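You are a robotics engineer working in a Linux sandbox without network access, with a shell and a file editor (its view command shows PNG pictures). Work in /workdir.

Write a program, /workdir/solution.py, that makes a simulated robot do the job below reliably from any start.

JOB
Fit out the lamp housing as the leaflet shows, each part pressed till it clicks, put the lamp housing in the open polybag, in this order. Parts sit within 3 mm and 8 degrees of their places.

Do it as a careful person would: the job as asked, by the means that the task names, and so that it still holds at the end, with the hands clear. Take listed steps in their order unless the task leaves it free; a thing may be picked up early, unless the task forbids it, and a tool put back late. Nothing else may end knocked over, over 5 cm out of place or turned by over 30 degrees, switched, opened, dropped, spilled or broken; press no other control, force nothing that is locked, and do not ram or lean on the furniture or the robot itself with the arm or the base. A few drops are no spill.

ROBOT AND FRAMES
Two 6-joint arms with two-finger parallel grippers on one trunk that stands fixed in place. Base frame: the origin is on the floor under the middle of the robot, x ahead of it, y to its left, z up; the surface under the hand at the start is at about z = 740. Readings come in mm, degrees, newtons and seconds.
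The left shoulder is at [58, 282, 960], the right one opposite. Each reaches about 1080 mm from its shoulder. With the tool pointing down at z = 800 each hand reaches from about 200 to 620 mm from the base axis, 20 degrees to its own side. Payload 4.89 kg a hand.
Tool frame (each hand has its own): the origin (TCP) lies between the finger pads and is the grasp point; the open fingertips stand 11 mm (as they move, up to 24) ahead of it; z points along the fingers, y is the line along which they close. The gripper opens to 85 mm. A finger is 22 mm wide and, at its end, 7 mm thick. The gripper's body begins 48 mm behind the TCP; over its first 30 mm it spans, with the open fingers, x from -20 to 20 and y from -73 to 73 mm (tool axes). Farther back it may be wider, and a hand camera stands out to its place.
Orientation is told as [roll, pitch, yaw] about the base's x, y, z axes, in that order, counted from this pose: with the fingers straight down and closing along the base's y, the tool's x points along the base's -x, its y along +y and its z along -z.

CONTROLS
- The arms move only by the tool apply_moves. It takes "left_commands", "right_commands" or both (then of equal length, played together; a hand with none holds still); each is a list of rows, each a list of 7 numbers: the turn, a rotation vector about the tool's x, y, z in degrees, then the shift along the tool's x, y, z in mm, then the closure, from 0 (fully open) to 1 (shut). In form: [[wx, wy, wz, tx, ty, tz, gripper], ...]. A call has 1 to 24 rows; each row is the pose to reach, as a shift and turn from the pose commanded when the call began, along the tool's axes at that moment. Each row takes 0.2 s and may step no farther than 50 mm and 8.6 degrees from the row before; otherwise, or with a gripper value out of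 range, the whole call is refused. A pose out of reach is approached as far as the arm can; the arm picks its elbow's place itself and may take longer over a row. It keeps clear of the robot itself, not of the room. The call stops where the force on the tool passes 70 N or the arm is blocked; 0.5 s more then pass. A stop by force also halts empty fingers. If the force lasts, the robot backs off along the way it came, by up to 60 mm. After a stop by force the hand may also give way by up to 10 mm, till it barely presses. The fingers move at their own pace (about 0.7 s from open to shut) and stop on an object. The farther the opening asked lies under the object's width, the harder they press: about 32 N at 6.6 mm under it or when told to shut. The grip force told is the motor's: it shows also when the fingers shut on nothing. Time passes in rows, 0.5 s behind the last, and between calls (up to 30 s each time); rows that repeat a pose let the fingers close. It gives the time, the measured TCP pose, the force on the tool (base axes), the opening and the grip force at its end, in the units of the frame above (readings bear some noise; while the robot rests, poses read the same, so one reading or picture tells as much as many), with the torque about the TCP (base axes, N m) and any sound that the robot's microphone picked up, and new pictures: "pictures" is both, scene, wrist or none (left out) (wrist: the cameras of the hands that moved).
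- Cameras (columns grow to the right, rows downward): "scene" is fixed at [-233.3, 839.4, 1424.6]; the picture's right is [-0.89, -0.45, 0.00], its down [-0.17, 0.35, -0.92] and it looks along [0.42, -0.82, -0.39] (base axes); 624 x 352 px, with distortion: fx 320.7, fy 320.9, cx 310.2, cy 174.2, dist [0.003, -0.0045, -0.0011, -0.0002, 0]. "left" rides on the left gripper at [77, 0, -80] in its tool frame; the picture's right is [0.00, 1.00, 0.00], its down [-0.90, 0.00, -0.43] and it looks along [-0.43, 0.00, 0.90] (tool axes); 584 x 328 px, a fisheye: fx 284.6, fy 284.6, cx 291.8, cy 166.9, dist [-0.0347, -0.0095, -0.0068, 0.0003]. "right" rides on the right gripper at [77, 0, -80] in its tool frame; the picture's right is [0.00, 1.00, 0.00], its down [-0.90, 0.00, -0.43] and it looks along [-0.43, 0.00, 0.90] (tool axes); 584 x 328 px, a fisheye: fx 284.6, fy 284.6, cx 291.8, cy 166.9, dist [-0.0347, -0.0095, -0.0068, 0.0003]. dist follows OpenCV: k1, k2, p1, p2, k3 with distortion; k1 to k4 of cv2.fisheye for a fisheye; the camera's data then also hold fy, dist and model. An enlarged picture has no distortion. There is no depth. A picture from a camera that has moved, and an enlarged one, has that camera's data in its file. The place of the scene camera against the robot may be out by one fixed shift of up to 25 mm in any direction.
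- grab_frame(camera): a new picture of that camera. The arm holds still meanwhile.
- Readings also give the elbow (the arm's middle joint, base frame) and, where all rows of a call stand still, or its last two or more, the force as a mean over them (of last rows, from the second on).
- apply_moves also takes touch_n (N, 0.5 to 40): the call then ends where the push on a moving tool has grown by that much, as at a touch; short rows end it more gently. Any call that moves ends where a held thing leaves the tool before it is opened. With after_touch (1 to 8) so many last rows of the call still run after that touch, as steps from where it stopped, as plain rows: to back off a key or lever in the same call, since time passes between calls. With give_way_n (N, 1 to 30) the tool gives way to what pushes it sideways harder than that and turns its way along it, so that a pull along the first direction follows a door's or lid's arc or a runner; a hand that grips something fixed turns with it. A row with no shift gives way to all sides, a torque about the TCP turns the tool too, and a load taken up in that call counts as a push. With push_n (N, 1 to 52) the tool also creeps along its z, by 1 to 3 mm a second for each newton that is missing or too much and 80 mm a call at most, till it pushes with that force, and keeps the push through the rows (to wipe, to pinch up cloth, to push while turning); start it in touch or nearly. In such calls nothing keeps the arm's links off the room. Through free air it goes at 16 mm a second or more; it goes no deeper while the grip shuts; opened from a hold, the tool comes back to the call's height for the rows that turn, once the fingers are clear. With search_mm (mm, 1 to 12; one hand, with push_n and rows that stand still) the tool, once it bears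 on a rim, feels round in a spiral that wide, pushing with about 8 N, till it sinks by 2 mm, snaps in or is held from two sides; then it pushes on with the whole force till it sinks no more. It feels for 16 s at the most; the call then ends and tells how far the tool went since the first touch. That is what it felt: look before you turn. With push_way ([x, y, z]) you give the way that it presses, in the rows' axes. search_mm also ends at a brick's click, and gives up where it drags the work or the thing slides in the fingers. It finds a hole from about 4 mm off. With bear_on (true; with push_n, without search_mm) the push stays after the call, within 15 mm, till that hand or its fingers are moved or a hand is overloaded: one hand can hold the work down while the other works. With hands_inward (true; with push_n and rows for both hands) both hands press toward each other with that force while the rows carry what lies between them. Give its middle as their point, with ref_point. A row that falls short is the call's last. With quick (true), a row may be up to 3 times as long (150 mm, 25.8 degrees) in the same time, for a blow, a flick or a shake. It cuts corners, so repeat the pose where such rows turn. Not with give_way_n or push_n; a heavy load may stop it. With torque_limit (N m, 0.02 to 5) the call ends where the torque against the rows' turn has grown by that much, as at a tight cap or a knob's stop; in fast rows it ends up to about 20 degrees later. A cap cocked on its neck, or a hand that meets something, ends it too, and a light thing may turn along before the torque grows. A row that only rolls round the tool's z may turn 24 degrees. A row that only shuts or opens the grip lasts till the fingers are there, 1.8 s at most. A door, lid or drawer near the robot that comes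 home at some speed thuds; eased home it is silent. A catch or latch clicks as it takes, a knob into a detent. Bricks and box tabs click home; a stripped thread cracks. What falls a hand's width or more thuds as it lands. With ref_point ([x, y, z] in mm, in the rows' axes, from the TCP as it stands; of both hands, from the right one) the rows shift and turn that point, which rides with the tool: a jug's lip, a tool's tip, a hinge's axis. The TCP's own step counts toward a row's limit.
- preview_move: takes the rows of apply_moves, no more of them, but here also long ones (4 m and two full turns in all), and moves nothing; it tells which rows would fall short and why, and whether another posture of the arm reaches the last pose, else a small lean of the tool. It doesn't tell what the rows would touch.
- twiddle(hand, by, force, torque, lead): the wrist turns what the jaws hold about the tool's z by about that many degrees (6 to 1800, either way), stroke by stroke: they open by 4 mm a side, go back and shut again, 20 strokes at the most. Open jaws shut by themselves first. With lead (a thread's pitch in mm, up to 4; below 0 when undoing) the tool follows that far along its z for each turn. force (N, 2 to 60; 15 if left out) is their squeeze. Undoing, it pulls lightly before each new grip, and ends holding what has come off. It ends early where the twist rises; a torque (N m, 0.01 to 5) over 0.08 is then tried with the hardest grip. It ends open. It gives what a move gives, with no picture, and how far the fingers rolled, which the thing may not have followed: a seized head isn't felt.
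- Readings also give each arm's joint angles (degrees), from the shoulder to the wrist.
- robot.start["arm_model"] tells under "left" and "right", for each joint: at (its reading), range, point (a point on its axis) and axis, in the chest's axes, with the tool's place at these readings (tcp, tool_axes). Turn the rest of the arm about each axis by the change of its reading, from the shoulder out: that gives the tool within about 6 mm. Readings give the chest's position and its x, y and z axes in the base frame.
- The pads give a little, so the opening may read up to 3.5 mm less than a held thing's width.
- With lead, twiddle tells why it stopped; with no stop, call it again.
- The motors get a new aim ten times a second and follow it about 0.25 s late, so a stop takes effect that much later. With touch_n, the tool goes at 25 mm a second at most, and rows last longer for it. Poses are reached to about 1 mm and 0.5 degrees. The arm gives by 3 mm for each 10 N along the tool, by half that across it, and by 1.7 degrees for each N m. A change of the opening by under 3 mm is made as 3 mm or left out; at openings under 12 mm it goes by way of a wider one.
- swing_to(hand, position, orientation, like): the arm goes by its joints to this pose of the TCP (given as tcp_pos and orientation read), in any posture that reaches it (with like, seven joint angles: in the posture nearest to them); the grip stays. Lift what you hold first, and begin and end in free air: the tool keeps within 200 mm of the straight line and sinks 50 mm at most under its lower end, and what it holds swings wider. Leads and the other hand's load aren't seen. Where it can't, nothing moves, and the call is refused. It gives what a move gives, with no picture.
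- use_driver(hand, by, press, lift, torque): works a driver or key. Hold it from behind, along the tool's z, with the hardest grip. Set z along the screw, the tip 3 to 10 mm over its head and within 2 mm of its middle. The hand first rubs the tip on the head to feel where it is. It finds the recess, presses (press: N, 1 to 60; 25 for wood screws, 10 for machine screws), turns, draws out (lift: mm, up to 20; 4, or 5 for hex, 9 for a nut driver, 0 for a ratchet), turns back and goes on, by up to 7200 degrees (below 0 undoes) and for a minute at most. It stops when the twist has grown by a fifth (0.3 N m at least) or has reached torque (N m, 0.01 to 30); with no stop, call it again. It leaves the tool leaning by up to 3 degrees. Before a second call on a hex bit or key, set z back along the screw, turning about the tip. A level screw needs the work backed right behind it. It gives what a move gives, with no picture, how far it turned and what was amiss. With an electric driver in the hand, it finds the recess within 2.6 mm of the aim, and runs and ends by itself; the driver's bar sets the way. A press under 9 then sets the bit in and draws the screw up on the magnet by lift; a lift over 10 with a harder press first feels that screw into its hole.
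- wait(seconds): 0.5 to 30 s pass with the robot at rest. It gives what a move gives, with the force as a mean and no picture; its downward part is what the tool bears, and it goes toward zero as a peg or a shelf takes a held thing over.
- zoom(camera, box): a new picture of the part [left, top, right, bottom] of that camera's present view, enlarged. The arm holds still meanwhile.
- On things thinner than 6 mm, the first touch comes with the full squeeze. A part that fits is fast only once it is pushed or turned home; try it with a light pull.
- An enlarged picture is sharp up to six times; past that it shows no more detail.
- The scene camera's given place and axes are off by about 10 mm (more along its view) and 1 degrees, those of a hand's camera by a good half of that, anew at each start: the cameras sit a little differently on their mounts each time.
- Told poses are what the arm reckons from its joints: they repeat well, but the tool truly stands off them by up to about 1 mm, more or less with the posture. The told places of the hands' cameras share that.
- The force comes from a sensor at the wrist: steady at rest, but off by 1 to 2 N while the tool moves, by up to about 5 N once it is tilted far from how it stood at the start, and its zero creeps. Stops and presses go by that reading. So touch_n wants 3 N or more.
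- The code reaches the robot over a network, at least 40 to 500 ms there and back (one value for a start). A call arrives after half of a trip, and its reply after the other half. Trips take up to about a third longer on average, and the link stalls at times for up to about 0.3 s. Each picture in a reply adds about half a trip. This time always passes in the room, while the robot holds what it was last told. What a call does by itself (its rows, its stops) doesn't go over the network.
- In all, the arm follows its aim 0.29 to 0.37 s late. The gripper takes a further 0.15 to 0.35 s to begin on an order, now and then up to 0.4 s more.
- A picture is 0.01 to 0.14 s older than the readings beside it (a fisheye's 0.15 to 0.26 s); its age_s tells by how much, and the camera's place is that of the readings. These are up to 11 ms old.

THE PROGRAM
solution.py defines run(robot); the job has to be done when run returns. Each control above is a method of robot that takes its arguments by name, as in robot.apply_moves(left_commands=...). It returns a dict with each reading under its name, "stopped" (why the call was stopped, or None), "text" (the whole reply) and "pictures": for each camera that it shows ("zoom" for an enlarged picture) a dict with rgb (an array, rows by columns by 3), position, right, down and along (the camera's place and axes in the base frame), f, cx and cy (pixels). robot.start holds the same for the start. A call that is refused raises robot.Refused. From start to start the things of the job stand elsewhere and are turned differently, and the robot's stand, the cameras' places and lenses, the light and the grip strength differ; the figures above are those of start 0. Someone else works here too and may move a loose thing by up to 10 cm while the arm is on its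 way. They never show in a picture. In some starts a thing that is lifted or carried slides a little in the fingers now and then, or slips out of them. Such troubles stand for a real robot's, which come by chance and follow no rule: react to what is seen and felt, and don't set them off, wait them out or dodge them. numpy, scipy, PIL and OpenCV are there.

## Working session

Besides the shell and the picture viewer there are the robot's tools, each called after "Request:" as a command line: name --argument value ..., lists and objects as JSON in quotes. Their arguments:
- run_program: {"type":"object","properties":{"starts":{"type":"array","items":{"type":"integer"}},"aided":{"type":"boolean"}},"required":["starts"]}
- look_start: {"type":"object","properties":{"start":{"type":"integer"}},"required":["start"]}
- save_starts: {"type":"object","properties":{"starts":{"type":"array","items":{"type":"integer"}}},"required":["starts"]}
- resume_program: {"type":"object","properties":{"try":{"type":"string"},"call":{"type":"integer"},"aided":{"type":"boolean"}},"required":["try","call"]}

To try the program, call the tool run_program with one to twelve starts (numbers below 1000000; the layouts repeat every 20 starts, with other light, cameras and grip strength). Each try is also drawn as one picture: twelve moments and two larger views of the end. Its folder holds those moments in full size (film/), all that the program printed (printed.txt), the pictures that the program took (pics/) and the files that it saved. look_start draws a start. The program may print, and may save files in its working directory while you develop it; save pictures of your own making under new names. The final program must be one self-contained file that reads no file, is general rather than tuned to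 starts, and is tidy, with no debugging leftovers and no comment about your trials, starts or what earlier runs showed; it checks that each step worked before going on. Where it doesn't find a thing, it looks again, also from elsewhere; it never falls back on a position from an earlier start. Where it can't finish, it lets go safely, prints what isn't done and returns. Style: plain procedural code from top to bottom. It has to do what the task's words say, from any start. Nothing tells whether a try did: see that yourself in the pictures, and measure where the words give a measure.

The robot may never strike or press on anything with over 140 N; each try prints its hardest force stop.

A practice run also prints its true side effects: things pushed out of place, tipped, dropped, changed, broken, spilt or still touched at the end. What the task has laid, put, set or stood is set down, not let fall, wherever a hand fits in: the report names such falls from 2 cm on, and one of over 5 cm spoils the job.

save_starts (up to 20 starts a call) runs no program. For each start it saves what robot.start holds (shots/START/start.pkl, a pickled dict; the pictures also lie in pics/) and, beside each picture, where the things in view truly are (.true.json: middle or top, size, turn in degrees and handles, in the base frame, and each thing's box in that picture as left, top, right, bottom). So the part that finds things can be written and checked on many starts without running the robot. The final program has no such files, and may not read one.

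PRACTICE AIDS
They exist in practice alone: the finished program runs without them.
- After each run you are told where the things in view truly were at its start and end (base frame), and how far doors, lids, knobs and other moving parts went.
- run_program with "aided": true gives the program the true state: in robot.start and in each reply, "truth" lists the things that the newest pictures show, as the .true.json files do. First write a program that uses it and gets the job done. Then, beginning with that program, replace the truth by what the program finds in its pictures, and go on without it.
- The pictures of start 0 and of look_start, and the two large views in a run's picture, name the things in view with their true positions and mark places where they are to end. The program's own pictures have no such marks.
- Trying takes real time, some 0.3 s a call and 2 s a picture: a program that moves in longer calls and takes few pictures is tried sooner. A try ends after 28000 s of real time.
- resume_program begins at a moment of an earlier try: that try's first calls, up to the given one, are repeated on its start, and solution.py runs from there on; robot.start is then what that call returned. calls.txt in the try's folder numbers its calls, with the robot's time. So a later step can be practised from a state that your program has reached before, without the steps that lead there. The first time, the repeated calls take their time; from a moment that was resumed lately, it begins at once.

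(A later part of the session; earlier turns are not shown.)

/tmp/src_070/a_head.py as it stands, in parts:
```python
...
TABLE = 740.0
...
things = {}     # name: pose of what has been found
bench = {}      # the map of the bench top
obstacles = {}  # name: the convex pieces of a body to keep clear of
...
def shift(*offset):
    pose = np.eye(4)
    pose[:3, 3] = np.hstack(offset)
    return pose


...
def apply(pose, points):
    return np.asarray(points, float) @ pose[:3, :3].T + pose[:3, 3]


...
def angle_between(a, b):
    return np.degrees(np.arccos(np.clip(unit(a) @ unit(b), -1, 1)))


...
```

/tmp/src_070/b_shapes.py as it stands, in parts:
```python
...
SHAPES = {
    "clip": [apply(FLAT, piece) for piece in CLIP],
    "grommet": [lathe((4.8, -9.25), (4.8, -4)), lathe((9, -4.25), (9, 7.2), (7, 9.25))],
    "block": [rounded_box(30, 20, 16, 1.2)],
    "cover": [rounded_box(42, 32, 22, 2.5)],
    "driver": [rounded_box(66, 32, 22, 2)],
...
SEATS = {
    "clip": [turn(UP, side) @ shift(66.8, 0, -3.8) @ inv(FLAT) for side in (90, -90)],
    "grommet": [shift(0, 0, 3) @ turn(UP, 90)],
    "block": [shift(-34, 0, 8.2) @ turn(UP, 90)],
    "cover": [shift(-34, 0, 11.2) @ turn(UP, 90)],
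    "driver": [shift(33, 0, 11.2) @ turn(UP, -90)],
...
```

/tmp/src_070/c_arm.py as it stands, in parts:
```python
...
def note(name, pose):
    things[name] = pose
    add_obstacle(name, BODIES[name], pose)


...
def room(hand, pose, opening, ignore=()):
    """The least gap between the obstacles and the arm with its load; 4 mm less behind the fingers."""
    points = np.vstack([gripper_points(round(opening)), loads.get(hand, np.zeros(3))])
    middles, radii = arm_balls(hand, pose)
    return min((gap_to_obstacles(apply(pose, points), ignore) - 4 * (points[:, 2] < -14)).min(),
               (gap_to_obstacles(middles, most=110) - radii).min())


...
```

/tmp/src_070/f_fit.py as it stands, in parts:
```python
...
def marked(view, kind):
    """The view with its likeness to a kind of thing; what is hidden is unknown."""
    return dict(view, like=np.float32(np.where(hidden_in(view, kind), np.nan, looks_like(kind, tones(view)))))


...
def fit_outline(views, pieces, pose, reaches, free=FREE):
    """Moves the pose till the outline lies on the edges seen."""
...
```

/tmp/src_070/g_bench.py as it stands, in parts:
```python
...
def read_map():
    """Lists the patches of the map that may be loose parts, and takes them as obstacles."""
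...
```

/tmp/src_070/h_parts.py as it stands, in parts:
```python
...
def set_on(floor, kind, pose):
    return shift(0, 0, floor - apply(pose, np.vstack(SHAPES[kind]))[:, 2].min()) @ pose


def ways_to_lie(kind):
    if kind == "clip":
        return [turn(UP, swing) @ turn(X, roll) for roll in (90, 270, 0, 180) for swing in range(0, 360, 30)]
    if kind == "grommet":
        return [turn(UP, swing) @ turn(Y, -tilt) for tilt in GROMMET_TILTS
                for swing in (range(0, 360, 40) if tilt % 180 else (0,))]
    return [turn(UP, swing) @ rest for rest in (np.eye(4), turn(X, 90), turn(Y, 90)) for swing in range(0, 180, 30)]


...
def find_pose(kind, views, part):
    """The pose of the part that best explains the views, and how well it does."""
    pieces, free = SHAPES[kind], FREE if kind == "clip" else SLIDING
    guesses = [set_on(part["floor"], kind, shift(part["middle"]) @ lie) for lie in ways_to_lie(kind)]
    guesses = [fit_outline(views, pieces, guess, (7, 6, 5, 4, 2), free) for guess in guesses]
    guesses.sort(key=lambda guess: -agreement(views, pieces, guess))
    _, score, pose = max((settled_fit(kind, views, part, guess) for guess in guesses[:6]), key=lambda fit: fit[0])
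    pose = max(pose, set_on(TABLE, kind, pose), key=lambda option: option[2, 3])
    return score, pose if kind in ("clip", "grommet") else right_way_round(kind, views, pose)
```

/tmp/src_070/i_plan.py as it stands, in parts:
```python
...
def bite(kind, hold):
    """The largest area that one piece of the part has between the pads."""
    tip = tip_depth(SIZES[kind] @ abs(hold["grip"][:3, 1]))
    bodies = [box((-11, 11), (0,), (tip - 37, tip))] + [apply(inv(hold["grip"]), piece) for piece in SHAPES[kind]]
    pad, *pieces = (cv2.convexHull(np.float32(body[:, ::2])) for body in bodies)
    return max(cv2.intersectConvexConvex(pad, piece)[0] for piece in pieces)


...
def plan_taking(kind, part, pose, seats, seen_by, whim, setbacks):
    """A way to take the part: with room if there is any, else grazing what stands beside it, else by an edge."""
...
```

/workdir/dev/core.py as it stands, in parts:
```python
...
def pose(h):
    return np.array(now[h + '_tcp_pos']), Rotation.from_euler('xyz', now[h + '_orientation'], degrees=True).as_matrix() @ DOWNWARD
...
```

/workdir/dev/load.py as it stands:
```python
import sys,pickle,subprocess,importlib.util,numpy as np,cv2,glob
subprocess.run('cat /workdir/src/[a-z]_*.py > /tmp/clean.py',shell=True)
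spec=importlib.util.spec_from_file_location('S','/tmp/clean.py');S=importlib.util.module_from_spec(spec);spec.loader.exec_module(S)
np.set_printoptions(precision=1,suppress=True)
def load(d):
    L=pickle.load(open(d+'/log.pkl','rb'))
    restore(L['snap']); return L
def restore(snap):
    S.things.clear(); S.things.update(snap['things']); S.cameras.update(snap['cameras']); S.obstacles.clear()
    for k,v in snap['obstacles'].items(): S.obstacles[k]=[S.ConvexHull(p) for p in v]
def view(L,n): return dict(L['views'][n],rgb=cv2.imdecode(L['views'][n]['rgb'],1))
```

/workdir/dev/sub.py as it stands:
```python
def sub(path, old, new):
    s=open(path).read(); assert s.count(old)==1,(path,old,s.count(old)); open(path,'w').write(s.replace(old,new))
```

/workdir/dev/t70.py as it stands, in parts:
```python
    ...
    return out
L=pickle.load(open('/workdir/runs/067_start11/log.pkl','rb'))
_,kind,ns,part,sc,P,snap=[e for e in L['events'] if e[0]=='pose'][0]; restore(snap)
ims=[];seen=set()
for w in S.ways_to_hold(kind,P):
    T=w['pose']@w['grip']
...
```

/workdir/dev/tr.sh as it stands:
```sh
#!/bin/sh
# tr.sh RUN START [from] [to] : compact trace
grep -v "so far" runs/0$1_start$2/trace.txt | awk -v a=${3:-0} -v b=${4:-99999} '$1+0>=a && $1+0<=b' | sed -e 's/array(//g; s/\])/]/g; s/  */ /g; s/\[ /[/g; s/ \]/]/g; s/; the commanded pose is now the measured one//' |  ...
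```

```bash
cd /workdir; python3 dev/t42.py 70 | cut -c1-260; echo; python3 dev/t42.py 67 | cut -c1-260; W=170 sh dev/tr.sh 70 331 100 700 | head -70
```

```text
070:11 NO PLAN
070:244
070:250
070:251 NO PLAN
070:260 pressfail:clip
070:274 NO PLAN
070:277 slip:clip(r248,z52,t140) NO PLAN NO PLAN SPREAD takefail:clip NO PLAN NO PLAN SPREAD
070:278 slip:clip(r276,z62,t3)
070:331 NO PLAN slip:clip(r334,z65,t2) slip:clip(r204,z149,t5) slip:block(r387,z72,t67) NO VIEWPOINT
070:351 NO PLAN
070:371 NO PLAN
070:391 NO PLAN

067:11 takefail:clip NO PLAN NO PLAN NO PLAN SPREAD slip:clip(r326,z32,t166) NO PLAN NO PLAN NO PLAN SPREAD takefail:clip NO PLAN SPREAD slip:clip(r294,z28,t253) slip:clip(r294,z66,t254) NO PLAN SPREAD slip:clip(r284,z32,t35) NO PLAN NO PLAN NO PLAN SPREAD tak
067:242 moved:block slip:block(r172,z73,t86) slip:cover(r322,z124,t3) NO VIEWPOINT SPREAD slip:cover(r329,z80,t3) slip:housing(r170,z202,t55) search housing RISK
067:243
067:249
067:251 takefail:clip NO PLAN NO PLAN NO PLAN SPREAD
067:252
067:254 slip:clip(r268,z68,t46)
067:257
067:258 moved:driver
067:271 NO PLAN
067:291 NO PLAN
067:311 NO PLAN
 117.4 pose clip left 0.93 ([562.7, 388.9, 743.4], [-17., 3., -99.], -83) views [19, 20, 21] call 50
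 117.4 NO PLAN
 117.4 plan left cost 17.8 close y tilt 35 open +5 roll 0 to [673. 479.] next left
 137.9 take o 13.6 grip N 39.2 missed [0. 0. 0.2] call 58
 [-0. -0.5 2.1] 
 166.3 pose clip left 0.89 ([672.2, 477.4, 743.3], [-17., 0., -99.], -84) views [24, 25, 26] call 71
 166.3 plan left cost 4.0 close y tilt 51 open +10 roll 108 to [773. 379.] next left
 185.4 take o 13.6 grip N 39.0 missed [0.3 0. 0.1] call 79
 [1. 0. -0.5] 
 219.0 pose clip left 0.93 ([775.2, 365.6, 744.1], [0., 0., 100.], 95) views [29, 30, 31] call 93
 219.0 plan left cost 0.0 close y tilt 24 open +10 SEAT 0
 237.8 take o 13.6 grip N 38.9 missed [-0.4 0. -0.3] call 101
 241.1 housing True [-1.5 1.1] -0.5 views [33]
 [-0. -0.1 0.6] 4N
 264.2 ! left [711.5 194.8 810.9] F [-3.7, -1.1, 16.5] o 13.6 ['heard: snap']
 265.5 press [-0.2 0.3 -0.9] F [-0.9, -1.3, 6.6]
 286.1 pose clip left 0.91 ([712.2, 401.3, 746.9], [0., 100., -0.], 62) views [35, 36, 37] call 129
 286.1 plan left cost 4.0 close x tilt 0 open +10 roll 50 to [673. 479.] next left
 306.9 take o 40.5 grip N 38.9 missed [-0.1 0. 0.1] call 137
 308.9 ! left [696.1 433.1 805.] F [-0.1, -0.9, -0.9] o 11.3 ['stopped in row 5 (left hand): the held thing left the tool']
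 330.9 pose clip left 0.91 ([709.8, 383.6, 746.9], [0., -100., -0.], 132) views [40, 41, 42] call 148
 330.9 plan left cost 4.0 close x tilt 0 open +10 roll 50 to [673. 479.] next left
 350.4 take o 40.5 grip N 38.2 missed [-0.6 0. -0.] call 156
 [0.2 0.4 1.4] 
 378.4 pose clip left 0.93 ([674.6, 483.1, 744.1], [0., 0., 100.], 130) views [45, 46, 47] call 169
 378.4 plan left cost 0.0 close y tilt 24 open +10 SEAT 1
 397.8 take o 13.6 grip N 38.9 missed [0.4 0. 0.2] call 177
 402.9 ! left [687.5 301.6 889.8] F [-0.1, 1.3, 0.7] o 0.0 ['heard: thud', 'stopped in row 15 (left hand): the held thing left the tool']
 402.9 SEAT FAILED
 406.5 housing True [0.5 0.1] 0.9 views [49]
 414.7 housing True [-0.2 0.8] -0.6 views [51]
 416.9 deck clear view 52
 419.3 housing True [0.2 -0.3] -0.0 views [54]
 422.4 deck clear view 55
 438.3 pose clip left 0.90 ([663.1, 345.3, 743.3], [-17., 0., -99.], 121) views [57, 58, 59] call 201
 438.3 plan left cost 4.8 close y tilt 51 open +10 roll 108 to [698. 429.] next left
 459.6 take o 13.6 grip N 38.2 missed [-0.3 -0. -0.2] call 209
 [0. 0.1 -0.9] 
 491.5 pose clip left 0.92 ([692.8, 438.1, 744.1], [-0., 0., 100.], -58) views [62, 63, 64] call 222
 491.5 plan left cost 0.5 close y tilt 23 open +10 SEAT 1
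 512.8 take o 13.6 grip N 38.8 missed [-0.5 0. 0.3] call 230
 521.0 housing True [0.4 -0.5] 0.0 views [66]
 [0.5 -0.5 1.] 4N
 544.0 ! left [712.8 6.3 810.7] F [-5.3, 5.3, 19.0] o 13.6 ['heard: snap']
 545.4 press [0.4 -0.1 -0.6] F [-2.2, 2.8, 7.6]
 562.9 housing True [-0.1 -0.4] 0.0 views [68, 69]
 565.5 deck clear view 70
 581.0 pose grommet left 0.95 ([746.7, 319.7, 749.3], [0., 0., 100.], 84) views [72, 73, 74] call 267
 581.0 plan left cost 0.0 close x tilt 0 open +10 SEAT 0
 599.9 take o 17.9 grip N 38.7 missed [0.7 0. -0.4] call 275
 604.0 housing True [0.1 -0.1] 0.1 views [76]
 [0.1 -0.8 1.3] 4N
 629.4 ! left [711.5 99.5 836.2] F [-7.8, 3.7, 23.8] o 17.9 ['heard: snap']
 630.7 press [0.1 -0.5 -0.3] F [-3.6, 1.5, 10.8]
 651.0 pose block left 0.98 ([543.6, 447.6, 748.], [0., 0., 100.], 152) views [78, 79, 80] call 305
 651.0 plan left cost 0.0 close x tilt 0 open +10 SEAT 0
 667.0 ! left [543.4 447.9 812.9] F [0.1, 0.2, -0.1] o 0.0 ['stopped in row 6 (left hand): the held thing left the tool']
 667.0 take o 0.0 grip N 28.0 missed [-0.3 0. 0.1] call 313
 672.5 SEAT FAILED
 682.7 housing True [0.3 -0.1] -0.1 views [82]
 685.4 deck clear view 83
```

```bash
cd /workdir; W=170 sh dev/tr.sh 70 260 100 480; echo; W=170 sh dev/tr.sh 70 277 100 420 | head -40; echo; W=170 sh dev/tr.sh 70 274 100 200 | head
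```

```text
 125.2 pose clip left 0.86 ([637. , 333.4, 744.6], [5., 0., -100.], -127) views [19, 20, 21] call 50
 125.2 plan left cost 5.3 close y tilt 42 open +10 roll 108 to [697. 404.] next left
 144.7 take o 13.4 grip N 36.9 missed [-0.1 0. -0.8] call 58
 [-0.2 -0.2 2.1] 
 176.9 pose clip left 0.91 ([709. , 421.3, 744.1], [-0., 0., 100.], 56) views [24, 25, 26] call 71
 176.9 plan left cost 0.0 close y tilt 23 open +10 SEAT 0
 196.3 take o 13.4 grip N 36.9 missed [1. 0. 0.4] call 79
 200.7 housing True [-0.1 1.3] 0.1 views [28]
 [0.5 0.1 0.1] 8N
 225.5 ! left [712.1 92.8 810.4] F [-3.4, -2.5, 20.2] o 13.4 ['heard: snap']
 226.9 press [0.3 -0. -1.5] F [-0.8, -2.8, 9.8]
 249.6 pose clip left 0.93 ([558.7, 11.8, 746.9], [0., 100., 0.], -111) views [30, 31, 32] call 107
 249.6 plan left cost 4.0 close x tilt 0 open +10 roll 50 to [697. 254.] next right
 270.9 take o 40.3 grip N 36.3 missed [-0.5 0. -0.2] call 115
 [-0.2 0.1 1.2] 
 310.6 pose clip right 0.92 ([697.7, 256.6, 744.1], [-0., -0., 100.], 12) views [35, 36, 37] call 130
 310.6 plan right cost 0.0 close y tilt 23 open +10 SEAT 1
 332.1 take o 13.4 grip N 36.3 missed [-0.2 0. -0.1] call 138
 338.8 housing True [0.1 -0.2] -0.0 views [39]
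 [-0.2 -0. 8.9] 4N [1. -0.3 8.7] 3N [-0.7 -0.2 8.7] 3N [0.7 1.2 8.8] 3N [0.4 -0.6 8.5] 4N [-0.3 -1.1 8.7] 4N
 416.3 PRESS FAILED [1. -1.6 -5.1] F [-0.9, -5.0, 14.3]
 418.5 SEAT FAILED
 [0.2 0.3 4.2] 
 446.6 housing True [0.2 3.1] -0.1 views [40, 41]
 449.4 deck clear view 42
 465.9 pose clip left 0.89 ([691.9, 179.9, 744.1], [-0., 0., 100.], 11) views [44, 45, 46] call 209
 465.9 plan left cost 0.5 close y tilt 23 open +10 SEAT 1

 119.4 pose clip left 0.94 ([489.2, 112.3, 749.2], [-17., -7., -98.], 126) views [19, 20, 21] call 50
 119.4 plan left cost 15.2 close x tilt 23 open +10 roll 0 to [596. 104.] next left
 140.0 ! left [481.7 110.9 792.9] F [-0.1, 0.3, -0.5] o 6.7 ['stopped in row 4 (left hand): the held thing left the tool']
 140.0 take o 6.7 grip N 1.6 missed [-0. 0. 0.2] call 58
 160.4 pose clip left 0.94 ([497.2, 105.9, 748.9], [-17., -6., -98.], 135) views [24, 25, 26] call 68
 160.4 NO PLAN
 160.4 NO PLAN
 160.4 SPREAD [497. 106.] view 26 left width 17 cost -0.99 at [492. 112.] to [596. 104.]
 185.7 TAKE FAILED o 26.9 grip N 0.2 missed [0. 0. 0.] call 76
 185.7 housing True [-1.2 -0.7] 0.3 views [27]
 195.4 deck clear view 28
 216.1 pose clip left 0.92 ([495. , 103.1, 749.2], [-17., -9., -98.], 134) views [30, 31, 32] call 89
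 216.1 NO PLAN
 216.1 NO PLAN
 216.1 SPREAD [495. 103.] view 32 left width 17 cost -1.02 at [490. 110.] to [596. 104.]
 238.1 take o 13.7 grip N 37.7 missed [0.3 0. 0.] call 96
 [0.7 -0.2 0.1] 
 266.7 pose clip left 0.89 ([596.4, 104.7, 743.3], [-17., 0., -99.], -180) views [34, 35, 36] call 109
 266.7 plan left cost 4.8 close y tilt 51 open +10 roll 108 to [746. -21.] next left
 286.8 take o 13.7 grip N 37.6 missed [0.2 -0. 0.1] call 117
 [0.3 -0. -0.6] 
 321.1 pose clip left 0.92 ([752.1, -11.2, 744.1], [-0., -0., 100.], -119) views [39, 40, 41] call 131
 321.1 plan left cost 0.1 close y tilt 23 open +10 SEAT 0
 340.4 take o 13.7 grip N 37.7 missed [0.4 0. 0.3] call 139
 348.9 housing True [1.5 0.5] -0.4 views [43]
 [0.1 -0. 0.8] 4N
 373.0 ! left [612.1 -6.5 810.5] F [-1.9, 1.7, 17.1] o 13.7 ['heard: snap']
 374.4 press [0.3 0.3 -0.8] F [0.7, 2.7, 6.7]
 395.3 pose clip left 0.93 ([759.3, 172.3, 746.9], [-0., 100., 0.], 1) views [45, 46, 47] call 168
 395.3 plan left cost 4.0 close x tilt 0 open +10 roll 50 to [596. 104.] next right
 415.1 take o 40.3 grip N 37.4 missed [0.2 0. -0.3] call 176

 109.7 pose clip left 0.91 ([866.2, 58.1, 746.9], [0., 100., -0.], 5) views [19, 20, 21] call 50
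 109.7 plan left cost 4.0 close x tilt 0 open +10 roll 50 to [673. 179.] next left
 127.9 take o 40.4 grip N 27.9 missed [-0.3 0. 0.5] call 58
 [-0.3 0.1 1.5] 
 156.1 pose clip left 0.90 ([672.2, 182.7, 744.1], [-0., 0., 100.], 12) views [24, 25, 26] call 71
 156.1 plan left cost 0.0 close y tilt 23 open +10 SEAT 0
 173.5 take o 13.7 grip N 27.2 missed [0.2 0. -0.5] call 79
 177.8 housing True [-0.7 2.2] 0.3 views [28]
 [0.3 -0.1 0.] 8N
 197.7 ! left [662.4 -5.6 810.7] F [-3.8, -0.2, 15.2] o 13.7 ['heard: snap']
```

```bash
cd /workdir; cat > dev/t72.py <<'E'
import glob,re,sys
for lay in map(int,sys.argv[1:]):
  for f in sorted(glob.glob('runs/0[4-9]*_start*/trace.txt')):
    st=int(f.split('start')[1].split('/')[0])
    if st%20!=lay or int(f[5:8]) in (48,49,50,52,53,54,60,61,62,63,64,65,66) or int(f[5:8])<43: continue
    T=[l for l in open(f) if 'so far' not in l]; out=[]
    for i,l in enumerate(T):
        if 'pose clip' in l and re.search(r'74[4-9]\.\d\]\), array\(\[\s*-?\d+\.,\s*-?\d+\.,\s*-?(9[0-9]|100)\.|75\d\.',l) and '744.1' not in l:
            s=''
            for m in T[i+1:i+7]:
                if 'pose ' in m: break
                s+=re.sub(r'\s+',' ',re.sub(r' to \[.*| missed.*|! left.*row|view \d+|\[[^\]]*\]','',m[7:]))[:62]+'|'
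            out.append(re.sub(r'\s+',' ',l[17:].split('views')[0].replace('array',''))+s)
    for o in out[:2]: print(f[5:8],st,o[:230])
E
python3 dev/t72.py 17 14
```

```text
044 137 left 0.91 (([758.9, 172.4, 746.9]), ([ -0., 100., 0.]), 1) plan left cost 4.0 close x tilt 0 open +10 roll 50 |NOT THERE |TAKE FAILED o 49.2 grip N 0.3 |housing True 0.1 views |deck clear |
046 157 left 0.92 (([759.5, 172.8, 746.9]), ([ 0., 100., -0.]), 1) plan left cost 4.0 close x tilt 0 open +10 roll 50 |take o 40.5 grip N 39.6 | lower F touch |
046 157 left 0.94 (([489.5, 112.6, 749.5]), ([-17., -5., -98.]), 126) plan left cost 7.3 close y tilt 35 open +5 roll 108 |take o 13.6 grip N 40.1 | lower F touch |
051 177 left 0.92 (([759.1, 173. , 746.9]), ([ -0., 100., 0.]), 1) plan left cost 4.0 close x tilt 0 open +10 roll 50 |take o 40.3 grip N 31.0 |
051 177 left 0.94 (([489.3, 112.9, 749.3]), ([-17., -7., -98.]), 126) plan left cost 14.8 close y tilt 16 open +10 roll 0 |take o 13.7 grip N 31.0 | lower F touch |
056 197 left 0.91 (([759.2, 173.6, 746.9]), ([ 0., 100., -0.]), 1) plan left cost 4.0 close x tilt 0 open +10 roll 50 |take o 40.3 grip N 36.7 | lower F touch |
056 197 left 0.91 (([489.1, 113.5, 749.4]), ([-17., -9., -98.]), 126) plan left cost 14.8 close y tilt 16 open +10 roll 0 |TAKE FAILED o 23.9 grip N 0.1 |housing True 0.5 views |deck clear |
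057 217 left 0.92 (([759.1, 172.4, 746.9]), ([ 0., 100., -0.]), 1) plan left cost 4.0 close x tilt 0 open +10 roll 50 |take o 40.5 grip N 42.4 | lower F touch |
057 217 left 0.94 (([488.8, 112.3, 749.1]), ([-17., -7., -98.]), 126) plan left cost 16.3 close y tilt 16 open +10 roll 0 |take o 13.5 grip N 42.9 |
059 237 left 0.91 (([759.2, 171.8, 746.9]), ([ -0., 100., 0.]), 2) plan left cost 4.0 close x tilt 0 open +10 roll 50 |take o 40.4 grip N 28.7 | lower F touch |
059 237 left 0.93 (([489.4, 111.9, 749.6]), ([-17., -5., -98.]), 127) plan left cost 15.3 close y tilt 10 open +10 roll 0 |take o 13.6 grip N 29.2 | lower F touch |
067 257 left 0.91 (([759.6, 172.7, 746.9]), ([ -0., 100., 0.]), 2) plan left cost 4.0 close x tilt 0 open +10 roll 50 |take o 40.2 grip N 40.9 | lower F touch |
067 257 left 0.93 (([489.7, 112.4, 749.5]), ([-17., -7., -98.]), 126) plan left cost 15.0 close y tilt 16 open +10 roll 0 |take o 14.0 grip N 41.0 | lower F touch |
070 277 left 0.94 (([489.2, 112.3, 749.2]), ([-17., -7., -98.]), 126) plan left cost 15.2 close x tilt 23 open +10 roll 0 |
070 277 left 0.94 (([497.2, 105.9, 748.9]), ([-17., -6., -98.]), 135) NO PLAN |NO PLAN |SPREAD left width 17 cost -0.99 at |TAKE FAILED o 26.9 grip N 0.2 |housing True 0.3 views |deck clear |
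```

```bash
cd /workdir; cat > dev/t73.py <<'E'
import glob,re,collections
st=collections.defaultdict(list)
for f in sorted(glob.glob('runs/0[3-9]*_start*/trace.txt')):
    T=[l for l in open(f)]
    for i,l in enumerate(T):
        m=re.search(r'pose clip.*array\(\[([^\]]*)\]\), array\(\[([^\]]*)\]',l)
        if not m: continue
        top=[float(x) for x in m.group(2).split(',')]; z=float(m.group(1).split(',')[2])
        if abs(top[2])<80: continue
        rest=[]
        for n in T[i+1:i+12]:
            if ' pose ' in n: break
            rest.append(n)
        s=''.join(rest); p=re.search(r'plan \w+ cost ([\d.]+) close (\w) tilt (\d+) open \+(\d+) roll (\d+)',s)
        if not p or 'NOT THERE' in s or not re.search('take o|TAKE FAILED',s): continue
        first=s[:re.search(r'(take o|TAKE FAILED).*',s).end()]
        res='touch' if 'touch' in first and 'TAKE FAILED' in first else 'miss' if 'TAKE FAILED' in first else 'slip' if 'left the tool' in s else 'ok'
        st[('back' if top[2]<0 else 'up',p.group(2),p.group(5))].append((res,f[5:8]+':'+f.split('start')[1].split('/')[0],float(p.group(1)),int(p.group(3))))
for k,v in sorted(st.items()):
    print(k,dict(collections.Counter(r[0] for r in v)))
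    if k[2]=='0': print('    ',[r for r in v if k[1]=='x' or r[0]!='ok'])
E
python3 dev/t73.py
sed -e "s#runs/067_start11#runs/070_start277#; s/S.ways_to_hold(kind,P):/ways(kind,P):/; s/r>-1.2/r>-0.5/" dev/t70.py | sed -e "s/^L=pickle/def ways(kind,P):\n    b=S.bite; S.bite=lambda k,h: 100*(b(k,h)>8); w=S.ways_to_hold(kind,P); S.bite=b; return [x for x in w if x['opening']-x['width']>6 or 1]\nL=pickle/" > dev/t74.py; python3 dev/t74.py | cut -c1-30 | head -30 | paste - - -
```

```text
('back', 'x', '0') {'ok': 1, 'miss': 1}
     [('ok', '056:197', 13.7, 9), ('miss', '067:11', 20.1, 24)]
('back', 'y', '0') {'ok': 84, 'miss': 5}
     [('miss', '051:178', 15.5, 22), ('miss', '056:197', 14.8, 16), ('miss', '056:197', 15.8, 16), ('miss', '067:11', 20.0, 34), ('miss', '067:251', 20.0, 34)]
('back', 'y', '108') {'ok': 131, 'miss': 39, 'touch': 7}
('up', 'y', '0') {'ok': 21}
     []
c15.0 t16 r0.2 b23 d4.4 [(np.f	c15.2 t23 r0.3 b32 d5.2 [(np.f	c15.2 t31 r1.0 b28 d7.2 [(np.f
c15.3 t11 r0.2 b22 d4.2 [(np.f	c15.5 t16 r-0.4 b10 d2.2 [(np.	c15.8 t16 r1.0 b21 d3.9 [(np.f
c16.0 t11 r1.2 b22 d4.2 [(np.f	c16.3 t16 r1.9 b11 d3.4 [(np.f	c16.4 t23 r1.2 b11 d2.9 [(np.f
c16.4 t31 r1.1 b20 d6.1 [(np.f	c16.7 t42 r-0.2 b40 d9.3 [(np.	c17.0 t16 r-0.2 b23 d4.4 [(np.
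c17.2 t23 r0.3 b32 d5.2 [(np.f	c17.2 t31 r1.0 b28 d7.2 [(np.f	c17.3 t11 r0.1 b22 d4.2 [(np.f
c17.4 t42 r0.7 b21 d5.1 [(np.f	c17.5 t16 r-0.4 b10 d2.2 [(np.	c17.8 t16 r0.8 b21 d3.9 [(np.f
c18.0 t11 r1.2 b22 d4.2 [(np.f	c18.3 t16 r1.9 b11 d3.4 [(np.f	c18.4 t23 r1.9 b11 d2.9 [(np.f
c18.4 t31 r1.1 b20 d6.1 [(np.f	c18.7 t42 r-0.2 b40 d9.3 [(np.	c19.0 t35 r-0.3 b14 d3.3 [(np.
c19.3 t35 r-0.3 b17 d3.9 [(np.	c19.4 t42 r0.7 b21 d5.1 [(np.f	c20.0 t56 r1.5 b21 d5.6 [(np.f
c20.0 t55 r0.0 b26 d4.9 [(np.f	c22.0 t56 r1.5 b21 d5.6 [(np.f	
```

View /workdir/v/m.png

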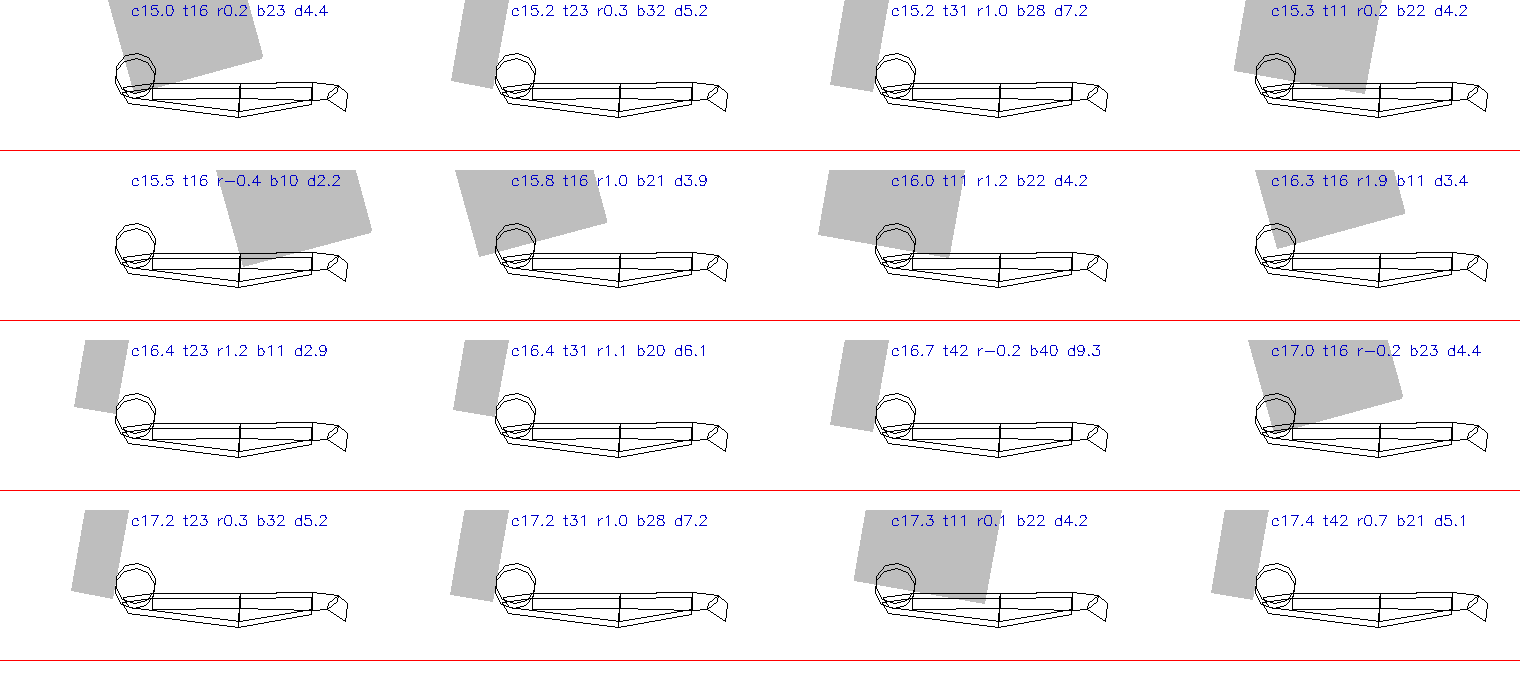

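```bash
cd /workdir; cat src/g_bench.py; sed -n 1,115p src/f_fit.py
```

```text
# ---------------------------------------------------------------- the map of the bench

MAP_HALF = np.array([400, 620])
RACK_TOP = (46, 108, 1, lambda x, y: 1.0 * ((abs(x) < 32) & (abs(y) < 75))
            - 1.5 * ((abs(x - 2.5) < 11) & (abs(abs(y) - 86) < 11)))
BAG_RIM = (140, 140, 2, lambda x, y: np.maximum(abs(x), abs(y)) < 115)
LEAFLET_EDGE = (36, 250, 2, lambda x, y: (x > 0) & (abs(y) < 210))


def map_view(image):
    """An image of the map's size as a view from far above, one pixel to the millimetre."""
    eye = frame(bench["middle"][:3, 3] + 1e6 * UP, X, -UP)
    return {"hand": None, "rgb": image, "told": eye, "f": 1e6, "centre": MAP_HALF[::-1]}


def map_points():
    x, y = plane_points(*MAP_HALF, 1)
    return apply(bench["middle"], np.dstack([x, y, 0 * x]))


def inland(pose):
    """How far the pose lies inside the edges of the bench."""
    row, column = np.clip(np.int32(pose[:2, 3] - bench["middle"][:2, 3] + MAP_HALF), 0, 2 * MAP_HALF)
    return bench["inland"][row, column]


def draw_map(views):
    """Paints the views into the map: each place from its steepest view, and newer views over older ones."""
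    points = map_points()
    bench["quality"] *= 0.5
    for view in views:
        pixels, rays = project(view, points), view["told"][:3, 3] - points
        quality = (sample(np.float32(hidden_in(view)), pixels, 1) == 0) * (rays[..., 2] / norm(rays, axis=2)) ** 3
        better = quality > bench["quality"]
        bench["tones"][better], bench["quality"][better] = sample(tones(view), pixels)[better], quality[better]


def new_map(views):
    shape = tuple(2 * MAP_HALF + 1)
    bench.update(middle=shift(things["housing"][:2, 3] + (60, 100), TABLE + 7),
                 tones=np.zeros((*shape, 3), np.float32), quality=np.zeros(shape, np.float32))
    draw_map(views)


def find_leaflet(views):
    cool, _, light = bench["tones"].transpose(2, 0, 1)
    paper = np.float32(ramp(cool, 0.1, 0.25) * ramp(light, 0.1, 0.4))
    guess = shift(things["housing"][:2, 3] + (200, 60), TABLE)
    likeness, pose = match(map_view(paper), paper, LEAFLET_EDGE, guess, 160, range(-30, 31, 3))
    views = [marked(view, "leaflet") for view in views]
    return likeness, fit_outline(views, LEAFLET, pose, (40, 30, 20, 12, 8, 5, 3), SLIDING)


def find_bag(views):
    view = marked(views[0], "bag")
    guess = shift(view["told"][:2, 3], TABLE + 110)
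    likeness, pose = match(view, np.nan_to_num(view["like"], nan=0.5), BAG_RIM, guess, 130, range(-45, 45, 5))
    return likeness, fit_outline([view], BAG, shift(0, 0, -110) @ pose, (10, 6, 4), SLIDING)


def find_rack(views):
    warm = np.clip(-bench["tones"][..., 0], -0.3, 0.25)
    likeness, pose = match(map_view(warm), warm, RACK_TOP, shift(things["housing"][:2, 3] + (0, 200), TABLE), 260,
                           range(-90, 90, 6))
    return likeness, fit_outline([marked(view, "rack") for view in views], BOARD, pose, (5, 3, 2, 2), SLIDING)


def misfits(sides, colours):
    """For each kind of part, how much a patch with these sides and colours differs from it."""
    orange, light = np.mean(colours[:, 0] < -0.33), np.median(colours[:, 2])
    result = {}
    for kind, usual_light in (("clip", -0.4), ("grommet", -0.6), ("block", 0.4), ("cover", 0), ("driver", 0.8)):
        faces = [np.sort(np.delete(SIZES[kind], axis)) for axis in range(3)]
        shape = min(norm(np.log(np.sort(sides) + 4) - np.log(face + 7)) for face in faces if face[1] > 15)
        result[kind] = shape + 0.5 * abs(light - usual_light) + ((orange > 0.1) != (kind == "block"))
    return result


def note_bare_places():
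    """Notes for each place of the map how far bare wood reaches around it, and how far the bench does."""
    cool, green, _ = bench["tones"].transpose(2, 0, 1)
    wood = shrunk((bench["quality"] > 0) & (abs(cool) < 0.12) & (cv2.blur(green, (5, 5)) < 0.035), 7)
    _, labels, stats, _ = cv2.connectedComponentsWithStats(np.uint8(wood))
    bare = np.uint8(np.isin(labels, 1 + np.flatnonzero(stats[1:, cv2.CC_STAT_AREA] > 20000)))
    top = cv2.fillConvexPoly(0 * bare, cv2.convexHull(cv2.findNonZero(bare)), 1)
    bench["space"], bench["inland"] = (cv2.distanceTransform(mask, cv2.DIST_L2, 3) for mask in (bare, top))


def loose_places():
    """The places of the map that have the colour of a part."""
    cool, _, light = bench["tones"].transpose(2, 0, 1)
    rack, tabs = (grown(silhouette(map_view(cool), pieces, things["rack"]), 11) for pieces in (BOARD, STEEL_TABS))
    loose = (cool > 0.14) | (cool < np.where(rack | (light < 0.1), -0.45, -0.3))
    loose &= (~tabs | grown(shrunk(light < -0.15, 3), 3)) & (bench["inland"] > 0) & (bench["quality"] > 0)
    return shrunk(grown(loose, 4), 4)


def read_map():
    """Lists the patches of the map that may be loose parts, and takes them as obstacles."""
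    note_bare_places()
    for part in bench.get("parts", ()):
        del obstacles[part["name"]]
    bench["parts"], loose, places = [], np.uint8(loose_places()), map_points()
    for line in cv2.findContours(loose, cv2.RETR_EXTERNAL, cv2.CHAIN_APPROX_SIMPLE)[0]:
        area = cv2.contourArea(line)
        if area < 45:
            continue
        inside = cv2.drawContours(0 * loose, [line], 0, 1, -1) > 0
        ground = places[inside] * (1, 1, 0) + (0, 0, TABLE)
        middle, sides, _ = cv2.minAreaRect(np.float32(ground[:, :2]))
        within_reach = min(norm(middle - arm_base(hand)[:2]) for hand in HANDS) < 960
        if within_reach and min(sides) > 4 and max(sides) < 150 and area > 0.25 * np.prod(sides):
            floor = TABLE + 8 * (abs(apply(inv(things["rack"]), [*middle, TABLE])[:2]) < (34, 77)).all()
            part = {"name": f"part {len(bench['parts'])}", "middle": np.array([*middle, floor + 7]), "floor": floor,
                    "inside": inside, "ground": ground, "misfits": misfits(sides, bench["tones"][inside]),
                    "ragged": cv2.contourArea(cv2.convexHull(line)) / area - 1,
                    "crowded": max(sides) > 75 or gap_to_obstacles(ground + 4 * UP, ["table"]).min() < 6}
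            top = ground + (floor - TABLE + (23 if area > 900 else 18)) * UP
            add_obstacle(part["name"], [np.vstack([ground, top])], np.eye(4))
            bench["parts"].append(part)


def wipe_from_map(part):
    bench["tones"][grown(part["inside"], 9)] = 0
    read_map()


# ---------------------------------------------------------------- colours and outlines

def log_colours(view):
    colours = np.log(cv2.GaussianBlur(np.float32(view["rgb"]), (0, 0), 1) + 8)
    red, green, blue = colours.transpose(2, 0, 1)
    return np.dstack([blue - red, green - (red + blue) / 2, colours.mean(2)])


def tones(view):
    """How much cooler, greener and lighter than the bench top each pixel is."""
    if "tones" not in view:
        colours, hue = log_colours(view), cameras[view["hand"]]["bench hue"]
        wood = abs(colours[..., 0] - hue[0]) < 0.08
        view["tones"] = colours - np.float32([*hue, np.median(colours[wood if wood.mean() > 0.02 else ..., 2])])
    return view["tones"]


def ramp(values, low, high):
    return np.clip((values - low) / (high - low), 0, 1)


def looks_like(kind, colours):
    """From 0 to 1 for each pixel: whether it has a colour of this kind of thing."""
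    cool, _, light = colours.transpose(2, 0, 1)
    if kind == "bag":
        return ramp(cool, 0.02, 0.14)
    if kind == "housing":
        return ramp(cool, 0.15, 0.5)
    if kind == "rack":
        return ramp(cool, -0.02, -0.18) * ramp(cool, -0.6, -0.45)
    if kind == "block":
        patchy = np.max([ramp(cool, -0.25, -0.5), ramp(cool, 0.08, 0.26), ramp(light, 0.4, 0.6)], axis=0)
        return cv2.morphologyEx(patchy, cv2.MORPH_CLOSE, np.ones((19, 19), np.uint8))
    if kind in ("driver", "leaflet"):
        return ramp(cool, 0.06, 0.26)
    if kind == "cover":
        return ramp(cool, 0.06, 0.24) * ramp(light, 0.6, 0.4)
    darker = cv2.morphologyEx(light.copy(), cv2.MORPH_BLACKHAT, np.ones((101, 101), np.uint8))
    warmly_lit = ramp(darker, 0.7, 1) * ramp(cool, -0.3, -0.2) * ramp(light, -0.2, -0.5)
    return np.maximum(ramp(cool, 0.06, 0.24) * ramp(light, 0.3, 0.1), warmly_lit)


def hidden_in(view, but=None):
    """The pixels where the fingers or the large things hide the bench."""
    hidden = fingers_in(view)
    for name, pieces in LARGE.items():
        if name in things and name != but:
            hidden |= grown(silhouette(view, pieces, things[name]), 11)
    return hidden


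def marked(view, kind):
    """The view with its likeness to a kind of thing; what is hidden is unknown."""
    return dict(view, like=np.float32(np.where(hidden_in(view, kind), np.nan, looks_like(kind, tones(view)))))


def outline(view, pieces, pose, count=130):
    """Points of the thing that lie on its outline in the view, with the outward normals in the picture."""
    starts, ends = [], []
    for piece in pieces:
        points = apply(pose, piece)
        hull = cv2.convexHull(np.float32(project(view, points)), returnPoints=False).ravel()
        starts.append(points[hull])
        ends.append(points[np.roll(hull, -1)])
    starts, ends = np.vstack(starts), np.vstack(ends)
    edges = project(view, ends) - project(view, starts)
    lengths = norm(edges, axis=1) + 1e-9
    steps = np.linspace(0, lengths.sum(), int(count * len(pieces) ** 0.5), endpoint=False)
    edge = np.searchsorted(np.cumsum(lengths), steps)
    points = ends[edge] + (starts - ends)[edge] * ((np.cumsum(lengths)[edge] - steps) / lengths[edge])[:, None]
    normals = edges[edge, ::-1] * [1, -1] / lengths[edge, None]
    outer = sample(silhouette(view, pieces, pose), [project(view, points) + 2 * normals])[0] == 0
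    return points[outer], normals[outer]


def fit_outline(views, pieces, pose, reaches, free=FREE):
    """Moves the pose till the outline lies on the edges seen."""
    size = norm(np.ptp(np.vstack(pieces), axis=0)) / 3
    for reach in reaches:
        slopes, gaps, weights = [], [], []
        offsets, middle = np.linspace(-1.5, 1.5, 31) * reach, pose[:3, 3]
        for view in views:
            points, normals = outline(view, pieces, pose)
            pixels, scale = project(view, points), view["f"] / norm(middle - view["told"][:3, 3])
            lines = sample(view["like"], pixels[:, None] + normals[:, None] * offsets[:, None] * scale, np.nan)
            drop = np.nan_to_num(sum(lines[:, 5 - k:26 - k] - lines[:, 5 + k:26 + k] for k in range(1, 6))) / 5
            drop = np.maximum(drop, 0) * np.exp(-0.7 * (offsets[5:26] / reach) ** 2)
            peak = np.where(drop > 0.7 * drop.max(1, keepdims=True), drop, 0)
            nudges = [*np.eye(3), *(np.cross(axis, points - middle) / size for axis in np.eye(3))]
            slopes.append(np.stack([((project(view, points + nudge / 10) - pixels) * normals).sum(1) * 10 / scale
                                    for nudge in nudges], 1))
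            gaps.append(peak @ offsets[5:26] / (peak.sum(1) + 1e-9))
            weights.append(drop.max(1))
        slopes, gaps, weights = np.vstack(slopes) @ free.T, np.concatenate(gaps), np.concatenate(weights)
        step = np.zeros(len(free))
        for _ in range(3):
            weighted = slopes.T * weights / (1 + ((gaps - slopes @ step) / (0.4 * reach)) ** 2)
            step = np.linalg.solve(weighted @ slopes + 0.5 * np.eye(len(free)), weighted @ gaps)
        step = step @ free
        pose = shift(middle) @ small_pose(np.r_[step[:3], np.degrees(step[3:] / size)]) @ shift(-middle) @ pose
    return pose


def agreement(views, pieces, pose):
    """The overlap of the thing's silhouette with what is seen in and just around it, from 0 to 1."""
    both = either = 0
    for view in views:
        mask = silhouette(view, pieces, pose)
        rim = int(8 * view["f"] / norm(pose[:3, 3] - view["told"][:3, 3]))
        seen = (view["like"] > 0.5) & grown(mask, rim)
        both += (seen & (mask > 0)).sum()
        either += ((seen | (mask > 0)) & ~np.isnan(view["like"])).sum()
    return both / max(either, 1)
```

```bash
cd /workdir; python3 - <<'E'
import sys; sys.path.insert(0,'dev')
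from sub import sub
p='src/h_parts.py'
sub(p,'''    pose = max(pose, set_on(TABLE, kind, pose), key=lambda option: option[2, 3])
''','''    pose = shift(0, 0, np.clip(sunk_by(kind, pose), 0, 3)) @ pose
''')
sub(p,'''def ways_to_lie(kind):''','''def sunk_by(kind, pose):
    """How deep the part reaches into the bench top or the rack's board at this pose."""
    x, y, z = apply(inv(things["rack"]) @ pose, np.vstack(SHAPES[kind])).T
    return np.max(7.8 * ((abs(x) < 30) & (abs(y) < 73)) - z)


def ways_to_lie(kind):''')
E
cat > dev/t75.py <<'E'
# replan logged first sightings of parts on or near the rack
import sys; sys.path.insert(0,'/workdir/dev')
from load import *
from numpy.linalg import inv
from multiprocessing import Pool
def job(f):
    out=[]
    L=pickle.load(open(f+'/log.pkl','rb')); seen=[]
    for _,kind,ns,part,sc,P0,snap in [e for e in L['events'] if e[0]=='pose']:
        restore(snap); R=S.things['rack']; at=S.apply(inv(R),part['middle'])
        if not (abs(at)<(57,100,50)).all() or any(np.linalg.norm(at-s)<2 for s in seen) or sc<0.7: continue
        seen.append(at)
        S.bench.update({k:(np.float32(v) if k in('tones','quality') else v) for k,v in L['bench'].items()}); keep=dict(S.obstacles); S.bench.pop('parts',None); S.read_map()
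        S.obstacles.clear(); S.obstacles.update(keep)
        if int(f.split('/')[-1][:3])<60: S.note('rack',S.fit_outline([S.marked(view(L,n),'rack') for n in ns],S.BOARD,R,(2,1.5,1,1),S.SLIDING))
        sc2,P=S.find_pose(kind,[S.marked(view(L,n),kind) for n in ns],part)
        w=S.plan_taking(kind,part,P,dict(enumerate(S.SEATS[kind])),'left',0,0)
        s='%s %s at %s z %.1f>%.1f %s '%(f[-12:],kind,at[:2].round(),P0[2,3],P[2,3],(P[2,:3]*100).round())
        if w is None or 'kind' not in w: out.append(s+('NONE' if w is None else 'PULL')); continue
        T=w['pose']@w['grip']
        out.append(s+'cost %.1f tilt %.0f open %.0f+%.0f bite %.0f'%(w['cost'],S.angle_between(T[:3,2],-S.UP),w['width'],w['opening']-w['width'],S.bite(kind,w))+' room %.1f'%S.room(w['hand'],T,w['opening'],[part['name']]))
    return out
fs=[f for f in glob.glob('/workdir/runs/0*_start*') if int(f.split('/')[-1][:3]) in (55,56,57,58,59,67,70) and int(f.split('start')[1])%20 in map(int,sys.argv[1:])]
fs.sort(key=lambda f:(int(f.split('start')[1])%20,f))
with Pool(4) as p:
    for o in p.imap(job,fs):
        for s in o: print(s,flush=True)
E
nproc; OMP_NUM_THREADS=1 python3 dev/t75.py 17 14 18 10 3 4 15
```

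```text
2
055_start183 clip at [-8. 64.] z 754.9>754.9 [ -0. 100.   0.] cost 4.0 tilt 0 open 39+10 bite 52 room 2.7
055_start183 clip at [48. 72.] z 743.3>743.3 [-17.   0. -99.] cost 14.3 tilt 15 open 14+10 bite 38 room -0.4
056_start203 clip at [-11.  71.] z 754.9>754.9 [ -0. 100.   0.] cost 4.0 tilt 0 open 39+10 bite 52 room 2.7
058_start223 clip at [-10.  71.] z 754.9>754.9 [ -0. 100.   0.] cost 4.0 tilt 0 open 39+10 bite 52 room 2.7
067_start243 clip at [-9. 67.] z 754.9>754.9 [  0. 100.   0.] cost 4.0 tilt 0 open 39+10 bite 52 room 2.7
055_start184 clip at [11. 18.] z 754.9>754.9 [ -0. 100.   0.] cost 4.0 tilt 0 open 39+10 bite 52 room 0.5
056_start204 clip at [10. 19.] z 754.9>754.9 [  0. 100.  -0.] cost 4.0 tilt 0 open 39+10 bite 52 room 0.5
058_start224 clip at [10. 20.] z 754.9>754.9 [  0. 100.  -0.] cost 4.0 tilt 0 open 39+10 bite 52 room 0.5
070_start244 clip at [10. 19.] z 754.9>754.9 [  0. 100.   0.] cost 4.0 tilt 0 open 39+10 bite 52 room 0.5
055_start190 clip at [-36.  69.] z 749.9>749.9 [ 25. -12.  96.] cost 12.5 tilt 16 open 14+10 bite 49 room 1.0
057_start210 clip at [-34.  68.] z 750.0>750.0 [25. -7. 97.] cost 13.5 tilt 12 open 14+10 bite 29 room 1.5
059_start230 clip at [-35.  69.] z 750.1>750.1 [ 24. -12.  96.] cost 12.5 tilt 15 open 14+10 bite 49 room 1.2
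070_start250 clip at [-35.  68.] z 749.8>749.8 [24. -6. 97.] cost 13.5 tilt 11 open 14+10 bite 29 room 1.1
056_start194 block at [ 55. -99.] z 748.0>748.0 [ -0.   0. 100.] cost 0.0 tilt 0 open 30+10 bite 179 room 6.3
057_start214 clip at [-20.  97.] z 743.3>743.3 [-17.   0. -99.] cost 6.7 tilt 43 open 14+5 bite 10 room 0.2
057_start214 block at [  56. -100.] z 748.0>748.0 [ -0.  -0. 100.] cost 0.0 tilt 0 open 30+10 bite 179 room 6.3
067_start254 clip at [-19.  97.] z 743.3>743.3 [-17.   0. -99.] cost 4.3 tilt 35 open 14+10 bite 9 room 0.3
070_start274 clip at [-18.  97.] z 743.3>743.3 [-17.   0. -99.] cost 4.3 tilt 35 open 14+10 bite 9 room 0.3
056_start195 clip at [-29.   4.] z 754.9>754.9 [  0. 100.   0.] cost 4.0 tilt 0 open 39+10 bite 52 room 2.7
057_start215 clip at [-28.   5.] z 754.9>754.9 [ -0. 100.   0.] cost 4.0 tilt 0 open 39+10 bite 52 room 2.7
059_start235 clip at [-28.   5.] z 754.9>754.9 [ -0. 100.   0.] cost 4.0 tilt 0 open 39+10 bite 52 room 2.7
056_start197 clip at [-20. -24.] z 749.4>751.7 [-17.  -9. -98.] cost 6.3 tilt 36 open 14+5 bite 9 room 0.9
056_start197 clip at [-25. -32.] z 749.3>751.9 [-18. -12. -98.] cost 8.3 tilt 35 open 14+5 bite 9 room 0.8
056_start197 clip at [-25. -36.] z 749.4>751.1 [-16.  -1. -99.] cost 4.3 tilt 36 open 14+10 bite 9 room 0.6
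057_start217 clip at [-20. -26.] z 749.1>751.6 [-17.  -7. -98.] cost 6.3 tilt 35 open 14+5 bite 9 room 1.1
057_start217 clip at [ 25. -27.] z 750.0>750.1 [13.  1. 99.] cost 14.2 tilt 7 open 39+10 bite 49 room 3.8
057_start217 clip at [ 30. -25.] z 750.8>750.8 [32. -9. 94.] cost 15.0 tilt 44 open 14+10 bite 31 room 1.5
057_start217 clip at [ 15. -31.] z 753.4>753.4 [ -2.   2. 100.] cost 13.4 tilt 2 open 39+10 bite 57 room 1.3
057_start217 clip at [ 38. -25.] z 750.0>750.0 [25. -7. 97.] cost 12.5 tilt 15 open 14+10 bite 49 room 1.2
059_start237 clip at [-19. -26.] z 749.6>751.4 [-17.  -5. -98.] cost 6.3 tilt 35 open 14+5 bite 9 room 1.3
067_start257 clip at [-20. -25.] z 749.5>751.5 [-17.  -7. -98.] cost 6.3 tilt 35 open 14+5 bite 9 room 1.1
070_start277 clip at [-20. -26.] z 749.2>751.5 [-17.  -7. -98.] cost 6.3 tilt 35 open 14+5 bite 9 room 1.1
070_start277 clip at [-11. -32.] z 748.9>751.4 [-17.  -6. -98.] cost 4.3 tilt 35 open 14+10 bite 9 room 0.2
070_start277 clip at [-14. -35.] z 749.2>751.7 [-17.  -9. -98.] cost 6.3 tilt 35 open 14+5 bite 9 room -0.1
056_start198 clip at [-11. 100.] z 743.3>743.3 [-17.  -0. -99.] cost 4.0 tilt 51 open 14+10 bite 12 room 1.5
058_start218 clip at [-12.  97.] z 743.3>743.3 [-17.   0. -99.] cost 4.0 tilt 51 open 14+10 bite 12 room 1.5
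059_start238 clip at [-12.  99.] z 742.9>744.4 [-10. -19. -98.] cost 17.8 tilt 33 open 14+5 bite 30 room -0.0
067_start258 clip at [-9. 97.] z 743.3>743.3 [-17.   0. -99.] cost 4.0 tilt 51 open 14+10 bite 12 room 1.5
070_start278 clip at [-13.  99.] z 743.3>743.3 [-17.  -0. -99.] cost 4.0 tilt 51 open 14+10 bite 12 room 1.5
```

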